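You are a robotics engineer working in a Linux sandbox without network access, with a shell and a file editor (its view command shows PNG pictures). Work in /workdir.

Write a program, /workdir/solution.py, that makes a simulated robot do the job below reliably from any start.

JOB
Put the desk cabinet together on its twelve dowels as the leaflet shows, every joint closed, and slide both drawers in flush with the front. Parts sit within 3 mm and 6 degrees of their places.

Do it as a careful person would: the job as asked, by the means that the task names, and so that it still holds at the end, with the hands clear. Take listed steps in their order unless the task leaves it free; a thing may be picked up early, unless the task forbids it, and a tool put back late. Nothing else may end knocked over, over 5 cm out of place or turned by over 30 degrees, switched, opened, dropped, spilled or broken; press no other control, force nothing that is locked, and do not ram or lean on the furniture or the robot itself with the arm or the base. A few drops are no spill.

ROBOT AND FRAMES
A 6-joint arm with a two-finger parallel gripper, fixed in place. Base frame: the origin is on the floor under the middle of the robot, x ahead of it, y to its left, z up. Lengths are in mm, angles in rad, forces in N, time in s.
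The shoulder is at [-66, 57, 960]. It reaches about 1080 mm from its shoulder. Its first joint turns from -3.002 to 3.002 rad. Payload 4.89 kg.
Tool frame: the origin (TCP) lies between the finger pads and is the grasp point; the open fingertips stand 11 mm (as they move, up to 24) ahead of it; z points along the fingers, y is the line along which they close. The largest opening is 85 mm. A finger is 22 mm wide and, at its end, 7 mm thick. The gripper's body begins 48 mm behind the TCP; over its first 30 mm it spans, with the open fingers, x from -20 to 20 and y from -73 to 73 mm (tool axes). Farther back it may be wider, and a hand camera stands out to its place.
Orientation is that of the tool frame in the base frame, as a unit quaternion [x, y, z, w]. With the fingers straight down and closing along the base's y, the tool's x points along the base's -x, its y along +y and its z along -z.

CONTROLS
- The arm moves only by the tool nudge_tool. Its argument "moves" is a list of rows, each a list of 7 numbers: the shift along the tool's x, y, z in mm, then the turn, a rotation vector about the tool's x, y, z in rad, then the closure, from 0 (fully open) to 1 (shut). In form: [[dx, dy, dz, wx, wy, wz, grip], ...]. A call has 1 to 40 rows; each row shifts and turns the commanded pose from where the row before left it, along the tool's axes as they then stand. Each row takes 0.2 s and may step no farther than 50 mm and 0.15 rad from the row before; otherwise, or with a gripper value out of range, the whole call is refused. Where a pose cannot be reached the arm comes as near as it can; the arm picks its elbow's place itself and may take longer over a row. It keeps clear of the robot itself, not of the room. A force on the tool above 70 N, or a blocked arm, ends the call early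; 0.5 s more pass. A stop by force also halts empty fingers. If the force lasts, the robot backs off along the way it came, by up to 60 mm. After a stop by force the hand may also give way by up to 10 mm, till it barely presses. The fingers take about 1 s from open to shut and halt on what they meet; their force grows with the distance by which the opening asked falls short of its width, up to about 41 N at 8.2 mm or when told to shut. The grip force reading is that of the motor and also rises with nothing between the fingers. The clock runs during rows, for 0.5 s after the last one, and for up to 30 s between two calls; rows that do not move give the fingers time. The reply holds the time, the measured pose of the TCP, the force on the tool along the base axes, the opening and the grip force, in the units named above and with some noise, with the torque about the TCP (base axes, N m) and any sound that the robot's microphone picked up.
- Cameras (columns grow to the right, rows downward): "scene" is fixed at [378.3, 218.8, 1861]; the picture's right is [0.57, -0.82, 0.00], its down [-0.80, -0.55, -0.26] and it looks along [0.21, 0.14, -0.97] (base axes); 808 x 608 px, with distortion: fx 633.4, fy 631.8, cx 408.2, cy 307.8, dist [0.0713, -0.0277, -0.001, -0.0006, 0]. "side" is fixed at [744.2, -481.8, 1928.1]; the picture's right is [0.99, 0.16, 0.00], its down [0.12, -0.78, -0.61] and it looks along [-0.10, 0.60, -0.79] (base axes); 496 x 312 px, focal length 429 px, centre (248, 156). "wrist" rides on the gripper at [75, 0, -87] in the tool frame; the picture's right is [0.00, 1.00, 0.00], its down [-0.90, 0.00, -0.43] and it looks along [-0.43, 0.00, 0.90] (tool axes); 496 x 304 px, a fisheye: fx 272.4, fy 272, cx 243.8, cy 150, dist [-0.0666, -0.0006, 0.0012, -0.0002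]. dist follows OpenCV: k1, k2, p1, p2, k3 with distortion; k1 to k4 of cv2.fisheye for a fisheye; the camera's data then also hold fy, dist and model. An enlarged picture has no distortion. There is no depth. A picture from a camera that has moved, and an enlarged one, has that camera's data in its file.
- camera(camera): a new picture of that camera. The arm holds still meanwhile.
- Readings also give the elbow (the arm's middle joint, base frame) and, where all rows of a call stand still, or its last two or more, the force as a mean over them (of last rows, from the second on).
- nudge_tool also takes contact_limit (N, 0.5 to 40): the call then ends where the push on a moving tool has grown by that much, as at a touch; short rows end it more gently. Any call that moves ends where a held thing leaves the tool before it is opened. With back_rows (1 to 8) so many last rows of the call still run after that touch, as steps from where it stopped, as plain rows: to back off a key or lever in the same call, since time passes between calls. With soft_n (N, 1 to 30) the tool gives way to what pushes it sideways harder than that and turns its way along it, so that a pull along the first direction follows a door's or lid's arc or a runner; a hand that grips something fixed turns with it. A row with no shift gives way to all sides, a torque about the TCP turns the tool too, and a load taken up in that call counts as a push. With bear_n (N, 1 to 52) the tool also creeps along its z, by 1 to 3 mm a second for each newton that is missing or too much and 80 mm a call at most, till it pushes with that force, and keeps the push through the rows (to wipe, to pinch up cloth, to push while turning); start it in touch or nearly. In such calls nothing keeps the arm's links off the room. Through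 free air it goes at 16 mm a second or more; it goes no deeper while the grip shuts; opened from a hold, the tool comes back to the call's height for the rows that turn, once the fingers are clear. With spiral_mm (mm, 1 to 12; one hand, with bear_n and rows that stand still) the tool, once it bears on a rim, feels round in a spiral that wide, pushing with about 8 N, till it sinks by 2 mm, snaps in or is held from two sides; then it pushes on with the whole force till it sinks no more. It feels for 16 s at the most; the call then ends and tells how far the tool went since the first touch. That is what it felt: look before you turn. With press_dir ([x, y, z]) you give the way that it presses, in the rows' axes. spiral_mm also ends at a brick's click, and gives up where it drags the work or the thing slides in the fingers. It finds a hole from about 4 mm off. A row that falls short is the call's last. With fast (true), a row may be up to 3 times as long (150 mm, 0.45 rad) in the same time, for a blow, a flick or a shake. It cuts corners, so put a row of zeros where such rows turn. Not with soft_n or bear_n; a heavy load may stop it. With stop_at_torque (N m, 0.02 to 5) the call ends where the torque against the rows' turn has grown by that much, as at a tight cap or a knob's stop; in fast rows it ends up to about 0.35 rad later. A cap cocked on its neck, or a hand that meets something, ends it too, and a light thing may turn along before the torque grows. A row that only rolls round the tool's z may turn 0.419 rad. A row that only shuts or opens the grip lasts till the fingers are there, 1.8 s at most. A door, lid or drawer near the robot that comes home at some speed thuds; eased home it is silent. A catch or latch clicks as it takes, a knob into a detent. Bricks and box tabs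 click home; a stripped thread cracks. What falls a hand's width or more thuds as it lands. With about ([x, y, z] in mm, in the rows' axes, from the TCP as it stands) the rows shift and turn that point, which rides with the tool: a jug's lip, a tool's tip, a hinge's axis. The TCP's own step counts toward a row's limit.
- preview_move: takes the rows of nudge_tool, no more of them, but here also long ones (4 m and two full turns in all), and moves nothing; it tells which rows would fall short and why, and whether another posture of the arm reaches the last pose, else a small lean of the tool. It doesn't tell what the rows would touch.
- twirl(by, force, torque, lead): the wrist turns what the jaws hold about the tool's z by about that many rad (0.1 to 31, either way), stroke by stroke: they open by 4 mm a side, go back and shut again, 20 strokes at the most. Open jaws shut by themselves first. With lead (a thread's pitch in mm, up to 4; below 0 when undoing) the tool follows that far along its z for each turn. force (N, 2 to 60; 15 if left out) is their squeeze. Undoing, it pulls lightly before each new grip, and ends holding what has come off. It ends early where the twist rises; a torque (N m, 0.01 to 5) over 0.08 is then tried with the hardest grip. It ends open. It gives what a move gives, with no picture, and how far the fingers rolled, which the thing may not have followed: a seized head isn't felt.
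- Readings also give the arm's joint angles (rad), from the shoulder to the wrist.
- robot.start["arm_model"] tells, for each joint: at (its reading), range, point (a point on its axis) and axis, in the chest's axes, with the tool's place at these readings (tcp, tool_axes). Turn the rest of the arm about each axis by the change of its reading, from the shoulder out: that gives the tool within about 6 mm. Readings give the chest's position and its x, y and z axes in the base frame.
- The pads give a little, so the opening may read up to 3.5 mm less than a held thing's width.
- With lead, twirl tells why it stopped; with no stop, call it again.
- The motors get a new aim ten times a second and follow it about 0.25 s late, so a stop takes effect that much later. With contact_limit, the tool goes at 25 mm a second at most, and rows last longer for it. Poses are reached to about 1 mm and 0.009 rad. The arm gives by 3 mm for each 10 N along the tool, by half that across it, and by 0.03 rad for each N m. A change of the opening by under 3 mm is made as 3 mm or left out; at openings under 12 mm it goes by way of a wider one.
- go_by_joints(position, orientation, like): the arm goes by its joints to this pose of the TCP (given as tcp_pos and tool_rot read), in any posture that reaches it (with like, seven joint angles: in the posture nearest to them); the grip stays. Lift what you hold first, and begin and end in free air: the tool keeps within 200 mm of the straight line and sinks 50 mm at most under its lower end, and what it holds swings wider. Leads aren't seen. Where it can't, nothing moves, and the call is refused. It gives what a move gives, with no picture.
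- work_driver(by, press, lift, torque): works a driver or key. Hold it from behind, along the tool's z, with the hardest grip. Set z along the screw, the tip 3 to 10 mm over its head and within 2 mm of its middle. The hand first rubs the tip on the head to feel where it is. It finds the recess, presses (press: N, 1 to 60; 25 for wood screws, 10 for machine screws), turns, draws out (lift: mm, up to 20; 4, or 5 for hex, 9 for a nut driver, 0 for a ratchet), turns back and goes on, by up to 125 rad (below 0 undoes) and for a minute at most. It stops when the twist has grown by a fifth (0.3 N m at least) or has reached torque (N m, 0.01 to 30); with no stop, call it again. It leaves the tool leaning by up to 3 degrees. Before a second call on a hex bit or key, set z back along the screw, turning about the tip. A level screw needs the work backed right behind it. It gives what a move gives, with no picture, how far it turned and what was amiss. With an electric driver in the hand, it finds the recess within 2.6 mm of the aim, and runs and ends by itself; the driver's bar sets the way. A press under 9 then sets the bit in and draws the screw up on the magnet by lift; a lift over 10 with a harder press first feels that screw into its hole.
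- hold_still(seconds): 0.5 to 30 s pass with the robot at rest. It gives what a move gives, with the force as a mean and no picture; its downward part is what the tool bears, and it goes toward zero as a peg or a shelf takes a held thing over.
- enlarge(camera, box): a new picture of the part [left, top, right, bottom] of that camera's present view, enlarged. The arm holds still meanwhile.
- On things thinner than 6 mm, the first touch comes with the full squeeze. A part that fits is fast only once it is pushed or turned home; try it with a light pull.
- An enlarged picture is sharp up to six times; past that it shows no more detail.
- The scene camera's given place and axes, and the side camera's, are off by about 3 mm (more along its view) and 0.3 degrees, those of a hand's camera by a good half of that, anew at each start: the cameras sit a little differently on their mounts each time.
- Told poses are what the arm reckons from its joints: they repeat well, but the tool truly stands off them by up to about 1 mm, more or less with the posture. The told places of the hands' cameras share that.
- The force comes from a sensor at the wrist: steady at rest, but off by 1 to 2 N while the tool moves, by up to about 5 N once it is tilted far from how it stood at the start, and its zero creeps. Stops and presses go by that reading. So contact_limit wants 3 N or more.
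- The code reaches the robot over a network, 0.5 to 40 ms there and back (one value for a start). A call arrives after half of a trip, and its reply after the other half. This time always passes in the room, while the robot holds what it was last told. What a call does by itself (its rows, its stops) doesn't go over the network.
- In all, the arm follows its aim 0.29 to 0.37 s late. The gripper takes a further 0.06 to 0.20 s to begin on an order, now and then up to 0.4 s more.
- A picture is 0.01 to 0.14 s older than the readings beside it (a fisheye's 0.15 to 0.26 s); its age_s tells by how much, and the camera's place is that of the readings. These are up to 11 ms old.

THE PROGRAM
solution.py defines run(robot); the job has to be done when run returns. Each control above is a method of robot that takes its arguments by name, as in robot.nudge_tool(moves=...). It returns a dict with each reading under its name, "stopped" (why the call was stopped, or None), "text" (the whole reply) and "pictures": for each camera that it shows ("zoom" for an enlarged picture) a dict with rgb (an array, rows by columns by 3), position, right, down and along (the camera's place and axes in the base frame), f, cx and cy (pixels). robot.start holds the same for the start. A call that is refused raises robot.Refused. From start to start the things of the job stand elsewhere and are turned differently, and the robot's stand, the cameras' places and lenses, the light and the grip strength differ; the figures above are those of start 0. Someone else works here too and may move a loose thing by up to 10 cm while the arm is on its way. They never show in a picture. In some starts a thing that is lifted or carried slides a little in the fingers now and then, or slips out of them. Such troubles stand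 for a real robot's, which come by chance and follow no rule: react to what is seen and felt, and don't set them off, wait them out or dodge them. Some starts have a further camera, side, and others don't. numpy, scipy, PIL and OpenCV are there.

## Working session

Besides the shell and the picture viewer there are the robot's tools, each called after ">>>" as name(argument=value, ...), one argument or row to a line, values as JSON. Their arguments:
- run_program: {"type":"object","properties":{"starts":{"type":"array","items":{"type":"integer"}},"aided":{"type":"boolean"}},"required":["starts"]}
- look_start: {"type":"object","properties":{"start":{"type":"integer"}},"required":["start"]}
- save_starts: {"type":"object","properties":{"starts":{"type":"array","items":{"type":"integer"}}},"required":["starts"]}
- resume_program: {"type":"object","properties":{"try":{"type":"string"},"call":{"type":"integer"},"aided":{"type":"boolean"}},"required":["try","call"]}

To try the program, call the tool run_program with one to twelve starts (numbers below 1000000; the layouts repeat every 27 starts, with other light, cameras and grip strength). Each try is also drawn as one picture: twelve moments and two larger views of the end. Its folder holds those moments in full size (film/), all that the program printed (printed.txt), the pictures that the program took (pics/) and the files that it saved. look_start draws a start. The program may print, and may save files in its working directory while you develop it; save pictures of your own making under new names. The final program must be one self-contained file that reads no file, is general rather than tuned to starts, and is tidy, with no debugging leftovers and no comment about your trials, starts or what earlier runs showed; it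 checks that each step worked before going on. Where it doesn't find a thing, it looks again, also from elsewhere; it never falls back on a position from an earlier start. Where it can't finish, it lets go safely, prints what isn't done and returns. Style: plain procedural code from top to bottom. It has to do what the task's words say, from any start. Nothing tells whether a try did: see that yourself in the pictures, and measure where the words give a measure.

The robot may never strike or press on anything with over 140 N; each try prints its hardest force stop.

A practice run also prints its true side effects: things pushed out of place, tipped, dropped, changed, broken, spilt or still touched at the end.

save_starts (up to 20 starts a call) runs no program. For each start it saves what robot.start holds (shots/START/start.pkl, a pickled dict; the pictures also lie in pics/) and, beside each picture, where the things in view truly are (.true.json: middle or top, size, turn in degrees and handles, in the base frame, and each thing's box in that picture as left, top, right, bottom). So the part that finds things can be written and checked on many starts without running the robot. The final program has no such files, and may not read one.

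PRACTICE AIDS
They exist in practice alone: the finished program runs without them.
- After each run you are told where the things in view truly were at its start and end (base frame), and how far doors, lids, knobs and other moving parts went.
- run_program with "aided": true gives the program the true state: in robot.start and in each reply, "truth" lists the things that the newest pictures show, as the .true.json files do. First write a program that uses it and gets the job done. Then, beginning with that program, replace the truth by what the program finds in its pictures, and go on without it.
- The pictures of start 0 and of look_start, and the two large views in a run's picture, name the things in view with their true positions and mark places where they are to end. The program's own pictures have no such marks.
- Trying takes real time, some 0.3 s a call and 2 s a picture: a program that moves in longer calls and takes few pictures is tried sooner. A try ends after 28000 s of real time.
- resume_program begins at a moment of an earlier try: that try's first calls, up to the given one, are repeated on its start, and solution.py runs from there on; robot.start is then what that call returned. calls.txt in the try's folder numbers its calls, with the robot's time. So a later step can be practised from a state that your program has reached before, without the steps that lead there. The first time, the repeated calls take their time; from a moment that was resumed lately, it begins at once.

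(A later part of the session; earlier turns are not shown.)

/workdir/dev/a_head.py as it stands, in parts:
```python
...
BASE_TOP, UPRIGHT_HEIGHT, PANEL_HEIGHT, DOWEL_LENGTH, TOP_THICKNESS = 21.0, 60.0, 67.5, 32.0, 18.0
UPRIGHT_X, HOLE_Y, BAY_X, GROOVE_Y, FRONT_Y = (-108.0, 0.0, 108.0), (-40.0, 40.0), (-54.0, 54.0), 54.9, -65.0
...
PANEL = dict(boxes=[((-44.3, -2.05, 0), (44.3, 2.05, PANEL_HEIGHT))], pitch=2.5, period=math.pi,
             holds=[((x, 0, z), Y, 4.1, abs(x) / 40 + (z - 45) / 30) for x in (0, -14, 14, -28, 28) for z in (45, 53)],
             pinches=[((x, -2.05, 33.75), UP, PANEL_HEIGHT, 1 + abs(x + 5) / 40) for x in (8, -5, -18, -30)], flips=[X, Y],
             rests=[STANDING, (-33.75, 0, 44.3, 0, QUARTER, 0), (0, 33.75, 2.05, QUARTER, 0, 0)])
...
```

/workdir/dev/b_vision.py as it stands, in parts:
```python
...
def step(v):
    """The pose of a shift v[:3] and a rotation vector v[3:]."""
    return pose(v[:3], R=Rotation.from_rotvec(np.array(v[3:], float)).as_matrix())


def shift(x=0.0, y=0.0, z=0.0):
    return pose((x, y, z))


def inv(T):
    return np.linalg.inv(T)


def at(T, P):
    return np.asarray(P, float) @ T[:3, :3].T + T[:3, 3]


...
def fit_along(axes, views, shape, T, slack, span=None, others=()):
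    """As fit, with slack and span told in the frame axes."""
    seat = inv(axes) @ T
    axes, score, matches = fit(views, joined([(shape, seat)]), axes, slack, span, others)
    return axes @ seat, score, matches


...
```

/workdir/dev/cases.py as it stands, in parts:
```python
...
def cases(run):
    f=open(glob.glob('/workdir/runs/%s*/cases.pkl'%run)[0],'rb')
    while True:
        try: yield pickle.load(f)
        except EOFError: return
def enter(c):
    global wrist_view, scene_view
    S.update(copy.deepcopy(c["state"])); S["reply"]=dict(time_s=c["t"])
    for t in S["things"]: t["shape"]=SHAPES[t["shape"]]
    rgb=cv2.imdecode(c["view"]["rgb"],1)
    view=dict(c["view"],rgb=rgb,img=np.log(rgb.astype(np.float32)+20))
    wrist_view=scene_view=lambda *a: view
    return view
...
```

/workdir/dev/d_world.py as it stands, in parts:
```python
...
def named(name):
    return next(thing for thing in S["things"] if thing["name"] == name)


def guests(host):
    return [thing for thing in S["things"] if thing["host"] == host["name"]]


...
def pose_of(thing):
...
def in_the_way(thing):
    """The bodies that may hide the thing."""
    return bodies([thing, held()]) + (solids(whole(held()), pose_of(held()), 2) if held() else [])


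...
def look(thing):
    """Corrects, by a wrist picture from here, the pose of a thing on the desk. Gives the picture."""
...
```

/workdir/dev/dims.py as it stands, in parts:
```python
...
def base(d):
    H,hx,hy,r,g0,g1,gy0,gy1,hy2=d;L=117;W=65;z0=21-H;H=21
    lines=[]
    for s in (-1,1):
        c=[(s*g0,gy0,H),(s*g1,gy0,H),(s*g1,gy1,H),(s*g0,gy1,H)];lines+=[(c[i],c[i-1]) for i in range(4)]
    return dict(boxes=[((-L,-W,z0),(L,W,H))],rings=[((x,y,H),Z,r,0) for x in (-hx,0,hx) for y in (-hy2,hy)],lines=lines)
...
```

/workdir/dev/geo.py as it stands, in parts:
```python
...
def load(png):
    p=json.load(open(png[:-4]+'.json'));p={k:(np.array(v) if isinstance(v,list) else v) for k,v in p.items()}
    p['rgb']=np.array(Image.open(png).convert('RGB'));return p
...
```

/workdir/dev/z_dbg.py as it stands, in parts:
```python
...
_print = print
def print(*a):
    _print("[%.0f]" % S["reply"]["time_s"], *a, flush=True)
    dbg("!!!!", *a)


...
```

```bash
cd /workdir; cat > dev/endchk.py <<'EOF'
"""lines: start  base x y yaw | 3 uprights x y | panel x y | yellow x y | panel x y | teal x y | top x y"""
import sys,numpy as np
for l in sys.stdin:
    v=list(map(float,l.split())); s=int(v[0]); b=np.array(v[1:3]); a=np.radians(v[3]); P=np.array(v[4:]).reshape(-1,2)
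    R=lambda a: np.array([[np.cos(a),-np.sin(a)],[np.sin(a),np.cos(a)]])
    Q=(P-b)@R(a)
    want=np.array([[np.round(q[0]/108)*108,0] for q in Q[:3]]+[[np.sign(Q[3][0])*54,54.9],[-54,-18.4],[np.sign(Q[5][0])*54,54.9],[54,-18.4],[0,0]])
    E=Q-want; n=np.linalg.norm(E,axis=1)
    print(s,"uprights %.1f panels %.1f top %.1f"%(n[:3].max(),max(n[3],n[5]),n[7]),"yellow",E[4].round(1),"teal",E[6].round(1))
EOF
python3 dev/endchk.py <<'EOF'
61 783 402 -33 783 402 874 344 692 460 769 479 727 415 858 419 818 357 783 402
66 735 230 55 734 230 672 141 797 318 658 217 720 173 721 306 783 262 734 230
27 641 507 55 579 418 640 507 702 596 563 494 625 450 627 583 688 540 640 506
28 729 466 -42.5 730 466 809 393 650 539 727 543 675 489 805 468 755 415 729 466
29 701 282 22 701 283 601 241 801 324 631 313 658 243 731 354 759 285 701 283
31 688 461 -63 688 461 737 365 638 557 710 533 646 501 762 438 694 404 688 461
37 635 428 -177 527 422 743 433 635 427 691 375 688 450 584 368 580 445 635 428
38 641 354 64 640 354 593 257 688 452 566 330 635 296 617 426 682 394 640 355
40 780 274 -49 781 274 710 356 851 191 859 269 731 302 787 350 800 219 780 273
EOF
grep -h proud runs/034_start*/log.txt | awk '{printf "%s ", $3}'; echo; for s in 27 28 29 31 35 37 38 40; do echo -n "$s: "; grep proud runs/034_start$s/log.txt | tail -2 | awk '{printf "%s ", $3}'; echo; done
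```

```text
61 uprights 0.9 panels 2.1 top 0.0 yellow [-0.  -1.2] teal [-0.1 -0.3]
66 uprights 1.2 panels 1.1 top 1.0 yellow [-1.3 -2. ] teal [-0.3 -2.6]
27 uprights 1.1 panels 2.1 top 1.4 yellow [-1.9 -1.2] teal [-0.  -1.2]
28 uprights 1.0 panels 2.2 top 0.0 yellow [-1.4 -1.1] teal [-0.4 -1.6]
29 uprights 1.5 panels 1.0 top 1.0 yellow [-0.5 -1.7] teal [ 0.9 -0.5]
31 uprights 1.0 panels 2.6 top 0.0 yellow [-0.7 -0.9] teal [-0.5 -2.1]
37 uprights 1.0 panels 2.3 top 0.0 yellow [-0.1 -0.8] teal [ 0.  -1.5]
38 uprights 1.0 panels 2.0 top 1.4 yellow [-0.8 -1.6] teal [-0.1 -0.9]
40 uprights 1.5 panels 2.2 top 1.0 yellow [ 0.7 -0.2] teal [ 0.6 -2.6]
35.92 7.04 3.02 -0.47 35.39 4.96 -0.14 -0.9 -0.24 36.47 4.26 0.32 35.92 4.39 -0.17 0.14 -0.29 36.52 7.09 2.44 -0.26 36.02 4.33 -0.61 -0.26 -0.84 36.27 4.75 -0.59 35.61 4.67 -0.07 -1.22 -0.27 37.21 5.61 0.45 36.78 5.08 1.13 0.23 1.32 36.72 6.05 0.43 36.7 5.26 0.81 -0.53 0.86 36.11 7.14 2.74 0.72 35.39 5.26 0.64 0.64 0.68 37.49 6.15 0.84 37.6 5.37 0.37 -0.17 1.52 
27: -0.9 -0.24 
28: 0.14 -0.29 
29: -0.26 -0.84 
31: -1.22 -0.27 
35: 0.23 1.32 
37: -0.53 0.86 
38: 0.64 0.68 
40: -0.17 1.52 
```

```bash
cd /workdir; awk -F'[][]' '$2>=700 && $2<=905' runs/034_start40/log.txt | grep -v -E "guess|check|press " | cut -c1-190 | head -90
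```

```text
[704]   stood anew [-1.   0.1  0. ] [-1.2 -1.   0.2] 0.96
[710]   in hand back panel 1 [ 0.2 -0.   2. ] [-0.1 -1.5  0.3] 0.96
[710]   look base [-0.3 -0.6  0.3] 0 0.87
[710]   look base [-0.3 -0.6  0.3] 0 0.87
[710]   base alone [ 0.1 -0.1  0. ] -2 0.97
[710]   seat upright 1 [-0.2  0.1  0.2] [-1.8 -0.2  2.1] 0.83
[710]   seat upright 2 [-0.1  0.2  0. ] [0.9 0.2 2.8] 0.94
[726]   lowered 8.4 [0.  0.8]
[744]   pressed 0.58
[744] === step 13 back panel (54.0,) real 761 cpu 46
[744] pick back panel 2 lean 0 room 7.9 [ 0.   0.  68.9]  
[751]   look back panel 2 [ 0.5  0.2 -0. ] 2 0.94
[756]   gripped 4.0 [ 0.  -0.2  0.4]
[762]   in hand back panel 2 [ 0.3 -0.3 -0.3] [-0.6 -1.9 -0.8] 0.89
[762]   look base [ 0.2  0.3 -0.6] -1 0.86
[762]   look base [ 0.2  0.3 -0.6] -1 0.87
[762]   base alone [ 0.1 -0.1 -0.1] 3 0.98
[762]   seat upright 2 [-0.2 -0.   0.1] [ 7.3 -0.6 -5.1] 0.95
[762]   seat upright 3 [-0.   0.7 -0. ] [ 0.1 -0.6 -2.2] 0.94
[778]   lowered -0.1 [0.2 0.6]
[785]   touch 0.88
[788]   pressed -5.22
[789] !!!! back panel: the back panel 2 is not in its place
[814]     inspected back panel 2 [858.7 269.1 784.5] [ 0.5 -8.5 99.6] 0.84 0.73 [95, 94, 91, 95, 30]
[814]     level [859.7 269.3 793.4] 0.49 0.49 29 9.7
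[814] pick back panel 2 lean 5 room 7.9 [ 0.   0.  68.9]  
[817]   look back panel 2 [ 0.6 -0.8 -0.1] 2 0.96
[822]   gripped 4.0 [1.1 0.4 0.9]
[826]   in hand back panel 2 [ 0.2 -0.3 -0.1] [-0.6 -2.4 -1. ] 0.72
[826] square up at [860.  360.  738.8] lean 0 [ 0.   0.  68.9]
[833]   stands at -0.1
[838]   stood anew [ 0.2 -0.1  0.5] [ 1.8 -1.   1.7] 0.87
[844]   in hand back panel 2 [ 0. -0.  0.] [-0.1  0.4  0.1] 0.96
[844]   look base [-0.2 -0.3 -0.1] -5 0.87
[844]   look base [-0.2 -0.3 -0.1] -5 0.87
[844]   base alone [-0.  -0.1  0. ] 1 0.99
[844]   seat upright 2 [-0.2 -0.1  0.2] [ 2.3 -0.1  2. ] 0.93
[844]   seat upright 3 [ 0.1  0.1 -0. ] [-0.5 -0.5 -1.8] 0.94
[860]   lowered -0.2 [-0.2  0.4]
[867]   touch 0.68
[872]   pressed 0.68
[872] === step 14 upper dowel (-108.0, -40.0, True) real 902 cpu 49
[872] pick dowel 6 lean 0 room 5.6 [ 0.  0. 41.]  
[879]   look dowel block [-0.   0.   0.9] 0 0.81
[879]   look dowel block [-0.   0.   0.9] 0 0.81
[879]   seat dowel 6 [-0.2 -0.5  0.1] [1.3 0.3 0. ] 0.77
[884]   gripped 9.9 [ 0.1 -0.2  0.4]
[888]   in hand dowel 6 [ 0.  -0.2 -0.1] [-0.1  5.8  0. ] 0.94
[888]   look base [-0.2  0.2  0.6] -1 0.85
[888]   look base [-0.2  0.2  0.6] -1 0.85
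[888]   base alone [ 0.6  0.1 -0. ] 1 0.89
[888]   seat upright 1 [ 0.6  0.4 -0.1] [ 0.5 -0.6 -1.9] 0.91
[892]   lowered 7.3 [ 0.6 -0.1]
[905]   in hand dowel 6 [-0.  -0.  -0.2] [ 0.  -0.2  0. ] 0.96
```

```bash
cd /workdir; python3 - <<'EOF'
import json,glob
t=json.load(open(glob.glob('shots/1/pics/*scene*.true.json')[0]))
t=t if isinstance(t,list) else t.get('things',t)
for x in t:
    if 'dowel' not in x['name'] or 'block' in x['name']: print({k:v for k,v in x.items() if k!='box'})
EOF
cat > /tmp/c1.py <<'EOF'
exec(open('/workdir/dev/cases.py').read())
import json
offs=[]
for s in (27,28,29,31,35,37,38,40):
    tr=[]
    for f in glob.glob('/workdir/shots/%d/pics/*.true.json'%(s%27)):
        t=json.load(open(f)); tr+=t if isinstance(t,list) else t.get('things',t)
    cs=list(cases('034_start%d'%s)); seen=set(); line=[]
    for c,n in zip(cs,cs[1:]):
        if c["caller"]=="look" and c["name"] and "drawer" in c["name"]:
            enter(c); th=named(c["name"])
            try: look(th)
            except Trouble: continue
            for x in tr:
                if 'drawer' in x['name']:
                    q=at(inv(th["T"]),x['centre'])
                    if np.linalg.norm(q[:2]-[0,-11])<5 and x['name'] not in seen: offs.append(q); seen.add(x['name'])
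        if c["caller"]=="look" and c["name"]=="base":
            v=enter(c); base=named("base")
            if named("top")["host"]=="base": continue
            ps=[g for g in guests(base) if g["shape"] is PANEL]
            if not ps: continue
            look(base); r=[]
            for p in sorted(ps,key=lambda p:p["seat"][0,3]):
                ax=base["T"]@shift(p["seat"][0,3],GROOVE_Y,BASE_TOP-4.3)
                T,sc,_=max((fit_along(ax,[v],PANEL,ax@step([0,0,0,a,0,0])@inv(ax)@pose_of(p),[.5,.3,.2,.02,.003,.003],None,in_the_way(p)) for a in (0,-.07,.07)),key=evidence)
                r.append("%+d"%round(math.degrees(math.asin((inv(base["T"])@T)[1,2]))))
            line.append(",".join(r))
    _print(s," ".join(line))
_print(np.mean(offs,0).round(2),np.std(offs,0).round(2),len(offs))
EOF
cd dev; python3 /tmp/c1.py
```

```text
{'name': 'cabinet base', 'centre': [730.0, 465.0, 750.0], 'size': [234.0, 130.0, 21.0], 'yaw': -43.0, 'tilt': 0, 'foot_top_z': [740.0, 761.0]}
{'name': 'cabinet upright', 'centre': [686.0, 213.0, 770.0], 'size': [18.0, 130.0, 60.0], 'yaw': -149.0, 'tilt': 0, 'foot_top_z': [740.0, 800.0]}
{'name': 'cabinet upright', 'centre': [820.0, 155.0, 770.0], 'size': [18.0, 130.0, 60.0], 'yaw': -51.0, 'tilt': 0, 'foot_top_z': [740.0, 800.0]}
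{'name': 'cabinet upright', 'centre': [706.0, 303.0, 770.0], 'size': [18.0, 130.0, 60.0], 'yaw': -138.0, 'tilt': 0, 'foot_top_z': [740.0, 800.0]}
[447]   look base [ 0.2  0.  -0.2] 1 0.88
[447]   look base [ 0.2  0.  -0.2] 1 0.88
[488]   look base [-0.2  0.  -0.3] 0 0.95
[516]   look base [-0.3  0.3 -0.3] 2 0.87
[516]   look base [-0.3  0.3 -0.3] 2 0.87
[547]   look base [ 0.5 -0.6 -0.7] 0 0.83
[547]   look base [ 0.5 -0.6 -0.7] 0 0.83
[576]   look base [-0.   0.2 -0.5] -1 0.81
[576]   look base [-0.   0.2 -0.5] -1 0.81
[605]   look base [ 0.4 -0.4  0. ] 1 0.77
[605]   look base [ 0.4 -0.4  0. ] 1 0.77
[605]   look base [ 0.4 -0.4  0. ] 1 0.77
[635]   look base [-0.4  0.8 -0.2] -8 0.72
[635]   look base [-0.4  0.8 -0.2] -8 0.72
[635]   look base [-0.4  0.8 -0.2] -8 0.72
[666]   look base [-0.1 -0.1 -0.4] 2 0.83
[666]   look base [-0.1 -0.1 -0.4] 2 0.83
[696]   look drawer 1 [-0.6  0.3 -0.1] -4 0.61
[696]   look drawer 1 [-1.7 -1.2 -0.7] -4 0.88
[708]   look yellow drawer [ 0.3 -1.  -0.3] -1 0.95
[792]   look teal drawer [-0.3 -0.3 -0.6] -8 0.59
[792]   look teal drawer [-2.3 -2.4 -0.4] -7 0.89
[816]   look teal drawer [-0.1  0.4 -0.1] -4 0.95
27 +4 +4,+0 +4,+0 +4,+2 +4,+3 +4,+2 +4,+3 +0,+0
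[422]   look base [-0.1 -0.3  0.1] 1 0.8
[422]   look base [-0.1 -0.3  0.1] 1 0.8
[465]   look base [-0.3  0.8 -0.1] -1 0.84
[465]   look base [-0.4  0.8 -0.1] -1 0.84
[495]   look base [ 0.3  0.1 -0.2] 2 0.85
[495]   look base [ 0.3  0.1 -0.2] 2 0.85
[522]   look base [-0.4 -0.3 -0.1] 1 0.79
[522]   look base [-0.4 -0.3 -0.1] 1 0.79
[522]   look base [-0.4 -0.3 -0.1] 1 0.79
[565]   look base [ 0.6 -0.  -0.1] 0 0.79
[565]   look base [ 0.6 -0.  -0.1] 0 0.79
[565]   look base [ 0.6 -0.  -0.1] 0 0.79
[615]   look base [-0.  -0.5 -0.3] 0 0.77
[615]   look base [-0.  -0.5 -0.3] 1 0.77
[615]   look base [-0.  -0.5 -0.3] 1 0.77
[646]   look base [ 0.4  0.4 -0.2] 0 0.74
[646]   look base [ 0.4  0.4 -0.2] 0 0.74
[646]   look base [ 0.4  0.4 -0.2] 0 0.74
[678]   look base [-0.7 -0.3  0.5] 1 0.8
[678]   look base [-0.7 -0.3  0.5] 1 0.8
[716]   look drawer 2 [-1.6 -0.3 -0.6] -2 0.88
[716]   look drawer 2 [-1.6 -0.3 -0.6] -2 0.88
[726]   look yellow drawer [-0.3 -1.3 -0.4] -1 0.95
[800]   look teal drawer [-1.5 -1.1  0.2] -3 0.88
[800]   look teal drawer [-1.5 -1.1  0.2] -3 0.88
[820]   look teal drawer [ 0.6  0.2 -0.1] 0 0.95
28 +0 +0,-4 +0,-5 +0,+0 +0,-4 +0,-4 +0,-4 +1,-4
[502]   look base [ 0.3 -0.1 -0.4] -2 0.83
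[502]   look base [ 0.3 -0.1 -0.4] -2 0.83
[544]   look base [-0.5 -0.2 -0. ] -3 0.93
[573]   look base [-0.   0.4 -0.4] 1 0.85
[573]   look base [-0.   0.4 -0.4] 1 0.85
[614]   look base [ 0.4 -0.4  0.4] -2 0.79
[614]   look base [ 0.4 -0.4  0.4] -2 0.79
[614]   look base [ 0.4 -0.4  0.4] -2 0.79
[662]   look base [-0.3 -0.  -0.2] 0 0.79
[662]   look base [-0.3 -0.  -0.2] 0 0.79
[662]   look base [-0.3 -0.  -0.2] 0 0.79
[701]   look base [ 0.4 -0.3  0.3] 1 0.76
[701]   look base [ 0.4 -0.3  0.3] 1 0.76
[701]   look base [ 0.4 -0.3  0.3] 1 0.76
[765]   look base [0.1 0.5 0.2] 5 0.75
[765]   look base [0.1 0.5 0.2] 5 0.75
[765]   look base [0.1 0.5 0.2] 5 0.75
[817]   look base [-0.9  0.1  0.5] -2 0.79
[817]   look base [-0.9  0.1  0.5] -2 0.79
[817]   look base [-0.9  0.1  0.5] -2 0.79
[844]   look drawer 2 [-1.1 -1.  -0.6] 2 0.86
[844]   look drawer 2 [-1.  -1.  -0.6] 2 0.88
[856]   look yellow drawer [-0.3 -1.3 -0.2] -1 0.95
[937]   look teal drawer [-1.  -1.3 -0.3] 1 0.81
[937]   look teal drawer [-1.  -1.3 -0.3] 1 0.81
[961]   look teal drawer [ 0.7 -0.7 -0.4] 3 0.94
29 +0 +0,+0 +0,+0 +0,+0 +0,+4 +0,+0 -4,+0 +0,+0
[439]   look base [ 0.3  0.2 -0. ] -1 0.82
[439]   look base [ 0.3  0.2 -0. ] -1 0.82
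[486]   look base [-0.3 -0.4 -0.5] 0 0.82
[486]   look base [-0.3 -0.4 -0.5] 0 0.82
[530]   look base [-0.1  0.1  0.1] 2 0.84
[530]   look base [-0.1  0.1  0.1] 2 0.84
[570]   look base [ 0.4 -0.2 -0.6] 6 0.73
[570]   look base [ 0.4 -0.2 -0.6] 6 0.73
[570]   look base [ 0.4 -0.2 -0.6] 6 0.73
[619]   look base [ 0.7 -0.3 -0.5] 1 0.73
[619]   look base [ 0.7 -0.3 -0.5] 1 0.73
[619]   look base [ 0.7 -0.3 -0.5] 1 0.73
[649]   look base [ 0.3  0.4 -0.3] 0 0.71
[649]   look base [ 0.7 -0.2 -0.6] -2 0.72
[649]   look base [ 0.7 -0.2 -0.6] -2 0.72
[688]   look base [-0.2  0.3 -0.9] 0 0.71
[688]   look base [-0.2  0.3 -0.9] 0 0.71
[688]   look base [-0.2  0.3 -0.9] 0 0.71
[772]   look base [-0.7 -0.3 -0.6] -1 0.75
[772]   look base [-0.8 -0.3 -0.6] -1 0.76
[772]   look base [-0.8 -0.3 -0.6] -1 0.76
[807]   look drawer 1 [-0.8 -1.4 -0.4] -6 0.39
[807]   look drawer 1 [-2.9  0.7 -0.9] -6 0.81
[818]   look yellow drawer [-0.8  1.3 -0.1] -8 0.59
[818]   look yellow drawer [-3.6 -1.1 -0.6] -7 0.88
[881]   look teal drawer [ 0.  -1.3 -0.6] 0 0.9
[881]   look teal drawer [ 0.  -1.3 -0.6] 0 0.9
[967]   look teal drawer [ 0.2 -0.2 -0.6] 1 0.89
[967]   look teal drawer [ 0.2 -0.2 -0.6] 1 0.89
31 -4 -5,+0 -4,+0 -5,-2 -4,+0 -5,+0 -4,+0 -5,-1
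[451]   look base [-0.6 -0.3 -0.4] 2 0.86
[451]   look base [-0.6 -0.3 -0.4] 2 0.86
[501]   look base [ 1.1  0.3 -0.2] -1 0.94
[532]   look base [-0.8  0.1  0.4] 2 0.86
[532]   look base [-0.8  0.1  0.3] 2 0.86
[562]   look base [-0.4  0.2 -0.8] 2 0.78
[562]   look base [-0.4  0.2 -0.8] 2 0.78
[562]   look base [-0.4  0.2 -0.8] 2 0.78
[593]   look base [-0.2 -0.3 -0.1] -1 0.84
[593]   look base [-0.2 -0.3 -0.1] -1 0.84
[624]   look base [-0.2  0.3 -0.2] 0 0.86
[624]   look base [-0.2  0.3 -0.2] 0 0.86
[654]   look base [ 0.5  0.2 -0.3] -1 0.8
[654]   look base [ 0.5  0.2 -0.3] -1 0.8
[654]   look base [ 0.5  0.2 -0.3] -1 0.8
[689]   look base [ 0.2 -0.8  0.1] 0 0.88
[689]   look base [ 0.2 -0.8  0.1] 0 0.88
[719]   look drawer 2 [-1.1 -0.8 -0.5] -6 0.93
[731]   look yellow drawer [-0.4 -0.8 -0.1] 0 0.98
[809]   look teal drawer [-1.6  0.4  0.2] -7 0.66
[809]   look teal drawer [-2.6 -0.8  0.1] -6 0.94
[832]   look teal drawer [-1.1 -0.2 -0.3] -1 0.96
35 +0 +0,+0 +4,+0 +0,+4 +1,+4 +0,+5 +1,+5 +0,+0
[409]   look base [ 0.3 -0.3 -0.3] -6 0.8
[409]   look base [ 0.3 -0.3 -0.2] -6 0.79
[409]   look base [ 0.3 -0.3 -0.2] -6 0.79
[450]   look base [ 0.4  1.1 -0.3] -7 0.9
[450]   look base [ 0.4  1.1 -0.3] -7 0.9
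[482]   look base [-0.2  0.2 -0.1] -5 0.83
[482]   look base [-0.2  0.2 -0.1] -5 0.83
[548]   look base [-0.9 -0.6  0.5] 5 0.76
[548]   look base [-0.9 -0.6  0.5] 5 0.76
[548]   look base [-0.9 -0.6  0.5] 5 0.76
[578]   look base [-0.1 -0.4 -0.1] 4 0.78
[578]   look base [-0.1 -0.4 -0.1] 4 0.78
[578]   look base [-0.1 -0.4 -0.1] 4 0.78
[609]   look base [-0.1  0.  -0.3] 5 0.8
[609]   look base [-0.1  0.  -0.3] 5 0.8
[609]   look base [-0.1  0.  -0.3] 5 0.8
[639]   look base [-0.1 -0.4  0. ] 1 0.88
[639]   look base [-0.1 -0.4  0.2] 1 0.89
[684]   look base [-0.4  0.4 -0.5] -2 0.82
[684]   look base [-0.4  0.4 -0.5] -2 0.82
[723]   look drawer 1 [-0.   0.  -0.6] 1 0.91
[723]   look drawer 1 [-0.   0.  -0.6] 1 0.91
[740]   look yellow drawer [-0.7 -0.3 -0. ] 1 0.98
[812]   look yellow drawer [-0.7  0.5 -0. ] 3 0.98
[895]   look teal drawer [-1.4 -0.8 -0. ] 2 0.98
[931]   look teal drawer [ 1.2  0.1 -0.2] 3 0.94
37 +0 +0,+0 +0,+4 +0,+4 +0,+4 +0,+4 +0,+4 +0,+0
[399]   look base [0.2 0.1 0.5] 2 0.88
[399]   look base [0.2 0.1 0.5] 2 0.88
[444]   look base [-0.8 -0.6 -0.3] 0 0.88
[444]   look base [-0.8 -0.6 -0.3] 0 0.88
[473]   look base [ 0.2  0.1 -0.3] 0 0.85
[473]   look base [ 0.2  0.1 -0.3] 0 0.85
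[504]   look base [-0.1 -0.3  0. ] 2 0.87
[504]   look base [-0.1 -0.3  0. ] 2 0.87
[534]   look base [-0.1  0.1 -0.1] -2 0.81
[534]   look base [-0.1  0.1 -0.1] -2 0.81
[569]   look base [ 0.5 -0.3 -0.1] -1 0.85
[569]   look base [ 0.5 -0.3 -0.1] -1 0.85
[598]   look base [-0.2  0.2  0. ] -1 0.81
[598]   look base [-0.2  0.2  0. ] -1 0.81
[631]   look base [-1.2  0.5  0.5] -4 0.84
[631]   look base [-1.2  0.5  0.5] -4 0.84
[663]   look drawer 2 [ 1.7  0.4 -1. ] -19 0.23
[663]   look drawer 2 [-2.3  1.9 -0.8] 4 0.91
[678]   look yellow drawer [-1.  -0.4 -0.1] 0 0.96
[762]   look teal drawer [0.3 0.4 0. ] -12 0.24
[762]   look teal drawer [-1.   3.4 -0.5] 5 0.92
[784]   look teal drawer [-1.1  0.5  0.1] -6 0.97
38 +0 +4,-4 +5,+0 +4,-4 +4,-4 +0,-4 +4,-4 +0,+0
[762]   look base [ 0.2  0.3 -0.6] -1 0.86
[762]   look base [ 0.2  0.3 -0.6] -1 0.87
[844]   look base [-0.2 -0.3 -0.1] -5 0.87
[844]   look base [-0.2 -0.3 -0.1] -5 0.87
[888]   look base [-0.2  0.2  0.6] -1 0.85
[888]   look base [-0.2  0.2  0.6] -1 0.85
[937]   look base [ 0.2 -0.4  0.3] 1 0.87
[937]   look base [ 0.2 -0.4  0.3] 1 0.87
[989]   look base [-0.4  0.6 -1.3] 1 0.78
[989]   look base [-0.4  0.6 -1.3] 1 0.78
[989]   look base [-0.4  0.6 -1.3] 1 0.78
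[1019]   look base [ 0.7 -0.6 -0.8] 1 0.74
[1019]   look base [ 0.7 -0.6 -0.8] 1 0.74
[1019]   look base [ 0.7 -0.6 -0.8] 1 0.74
[1070]   look base [ 0.1  0.7 -1.8] -1 0.73
[1070]   look base [ 0.1  0.7 -1.8] -1 0.73
[1070]   look base [ 0.1  0.7 -1.8] -1 0.73
[1092]   look base [ 0.3 -0.2 -1.6] -2 0.78
[1092]   look base [ 0.3 -0.2 -1.6] -2 0.78
[1092]   look base [ 0.3 -0.2 -1.6] -2 0.78
[1116]   look base [ 0.2  0.3 -1.5] 0 0.69
[1116]   look base [ 0.8 -0.1 -1.9] -2 0.72
[1116]   look base [ 0.8 -0.1 -1.9] -2 0.72
[1170]   look base [ 0.2 -0.5 -1.3] -5 0.69
[1170]   look base [ 0.2 -0.5 -1.3] -5 0.68
[1170]   look base [ 0.2 -0.5 -1.3] -5 0.68
[1211]   look base [ 0.7 -1.3 -1.3] 0 0.78
[1211]   look base [ 0.7 -1.3 -1.3] 0 0.78
[1211]   look base [ 0.7 -1.3 -1.3] 0 0.78
[1254]   look drawer 2 [-1.5  0.3 -0.7] -2 0.92
[1254]   look drawer 2 [-1.5  0.3 -0.7] -2 0.92
[1264]   look yellow drawer [ 0.  -0.6  0. ] 1 0.98
[1337]   look teal drawer [-1.5  0.7 -0.6] -1 0.91
[1337]   look teal drawer [-1.5  0.7 -0.6] -1 0.91
[1360]   look teal drawer [-0.4 -0.8 -0.2] 0 0.97
40 +2 +0 +0,+0 +0,+5 +0,+4 +0,+5 +0,+4 -1,+4 +0,+4 +0,+5 +0,+4
nan nan 0
numpy/_core/fromnumeric.py:3860: RuntimeWarning: Mean of empty slice.
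  return _methods._mean(a, axis=axis, dtype=dtype,
numpy/_core/_methods.py:144: RuntimeWarning: invalid value encountered in scalar divide
  ret = ret.dtype.type(ret / rcount)
numpy/_core/_methods.py:222: RuntimeWarning: Degrees of freedom <= 0 for slice
  ret = _var(a, axis=axis, dtype=dtype, out=out, ddof=ddof,
numpy/_core/_methods.py:180: RuntimeWarning: invalid value encountered in divide
  arrmean = um.true_divide(arrmean, div, out=arrmean,
numpy/_core/_methods.py:214: RuntimeWarning: invalid value encountered in scalar divide
  ret = ret.dtype.type(ret / rcount)
```

```bash
cd /workdir; ls; wc -l dev/*.py
```

```text
dev
dev_old1
dev_old2
dev_old3
dev_old4
dev_old5
dev_old6
dev_old7
dev_old8
mont.py
pics
runs
shots
show.py
sol_033.py
solution.py
start0
    88 dev/a_head.py
   385 dev/b_vision.py
     8 dev/build.py
   303 dev/c_motion.py
    30 dev/cases.py
    24 dev/col.py
   507 dev/d_world.py
    18 dev/devlib.py
    64 dev/dims.py
    19 dev/dims2.py
    19 dev/drawland.py
     1 dev/drop_cfg.py
   688 dev/e_task.py
     3 dev/ed.py
     9 dev/endchk.py
    35 dev/evalfit.py
   341 dev/f_run.py
    19 dev/geo.py
    12 dev/hand.py
    18 dev/ins.py
    18 dev/leaf.py
    37 dev/mkdrops.py
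    20 dev/offdrop.py
    40 dev/offland.py
    62 dev/offplan.py
    27 dev/offshove.py
    29 dev/offtip.py
    48 dev/phys.py
    24 dev/plan_draw.py
     9 dev/res.py
    19 dev/sv.py
    38 dev/t1.py
     1 dev/t2.py
    29 dev/t3.py
    13 dev/t4.py
    12 dev/t5.py
    12 dev/t6.py
    41 dev/t_at.py
    57 dev/t_drop.py
    10 dev/t_slid.py
    49 dev/x1.py
    31 dev/x2.py
   105 dev/x3.py
    78 dev/x4.py
    29 dev/x5.py
   130 dev/z_dbg.py
  3559 total
```

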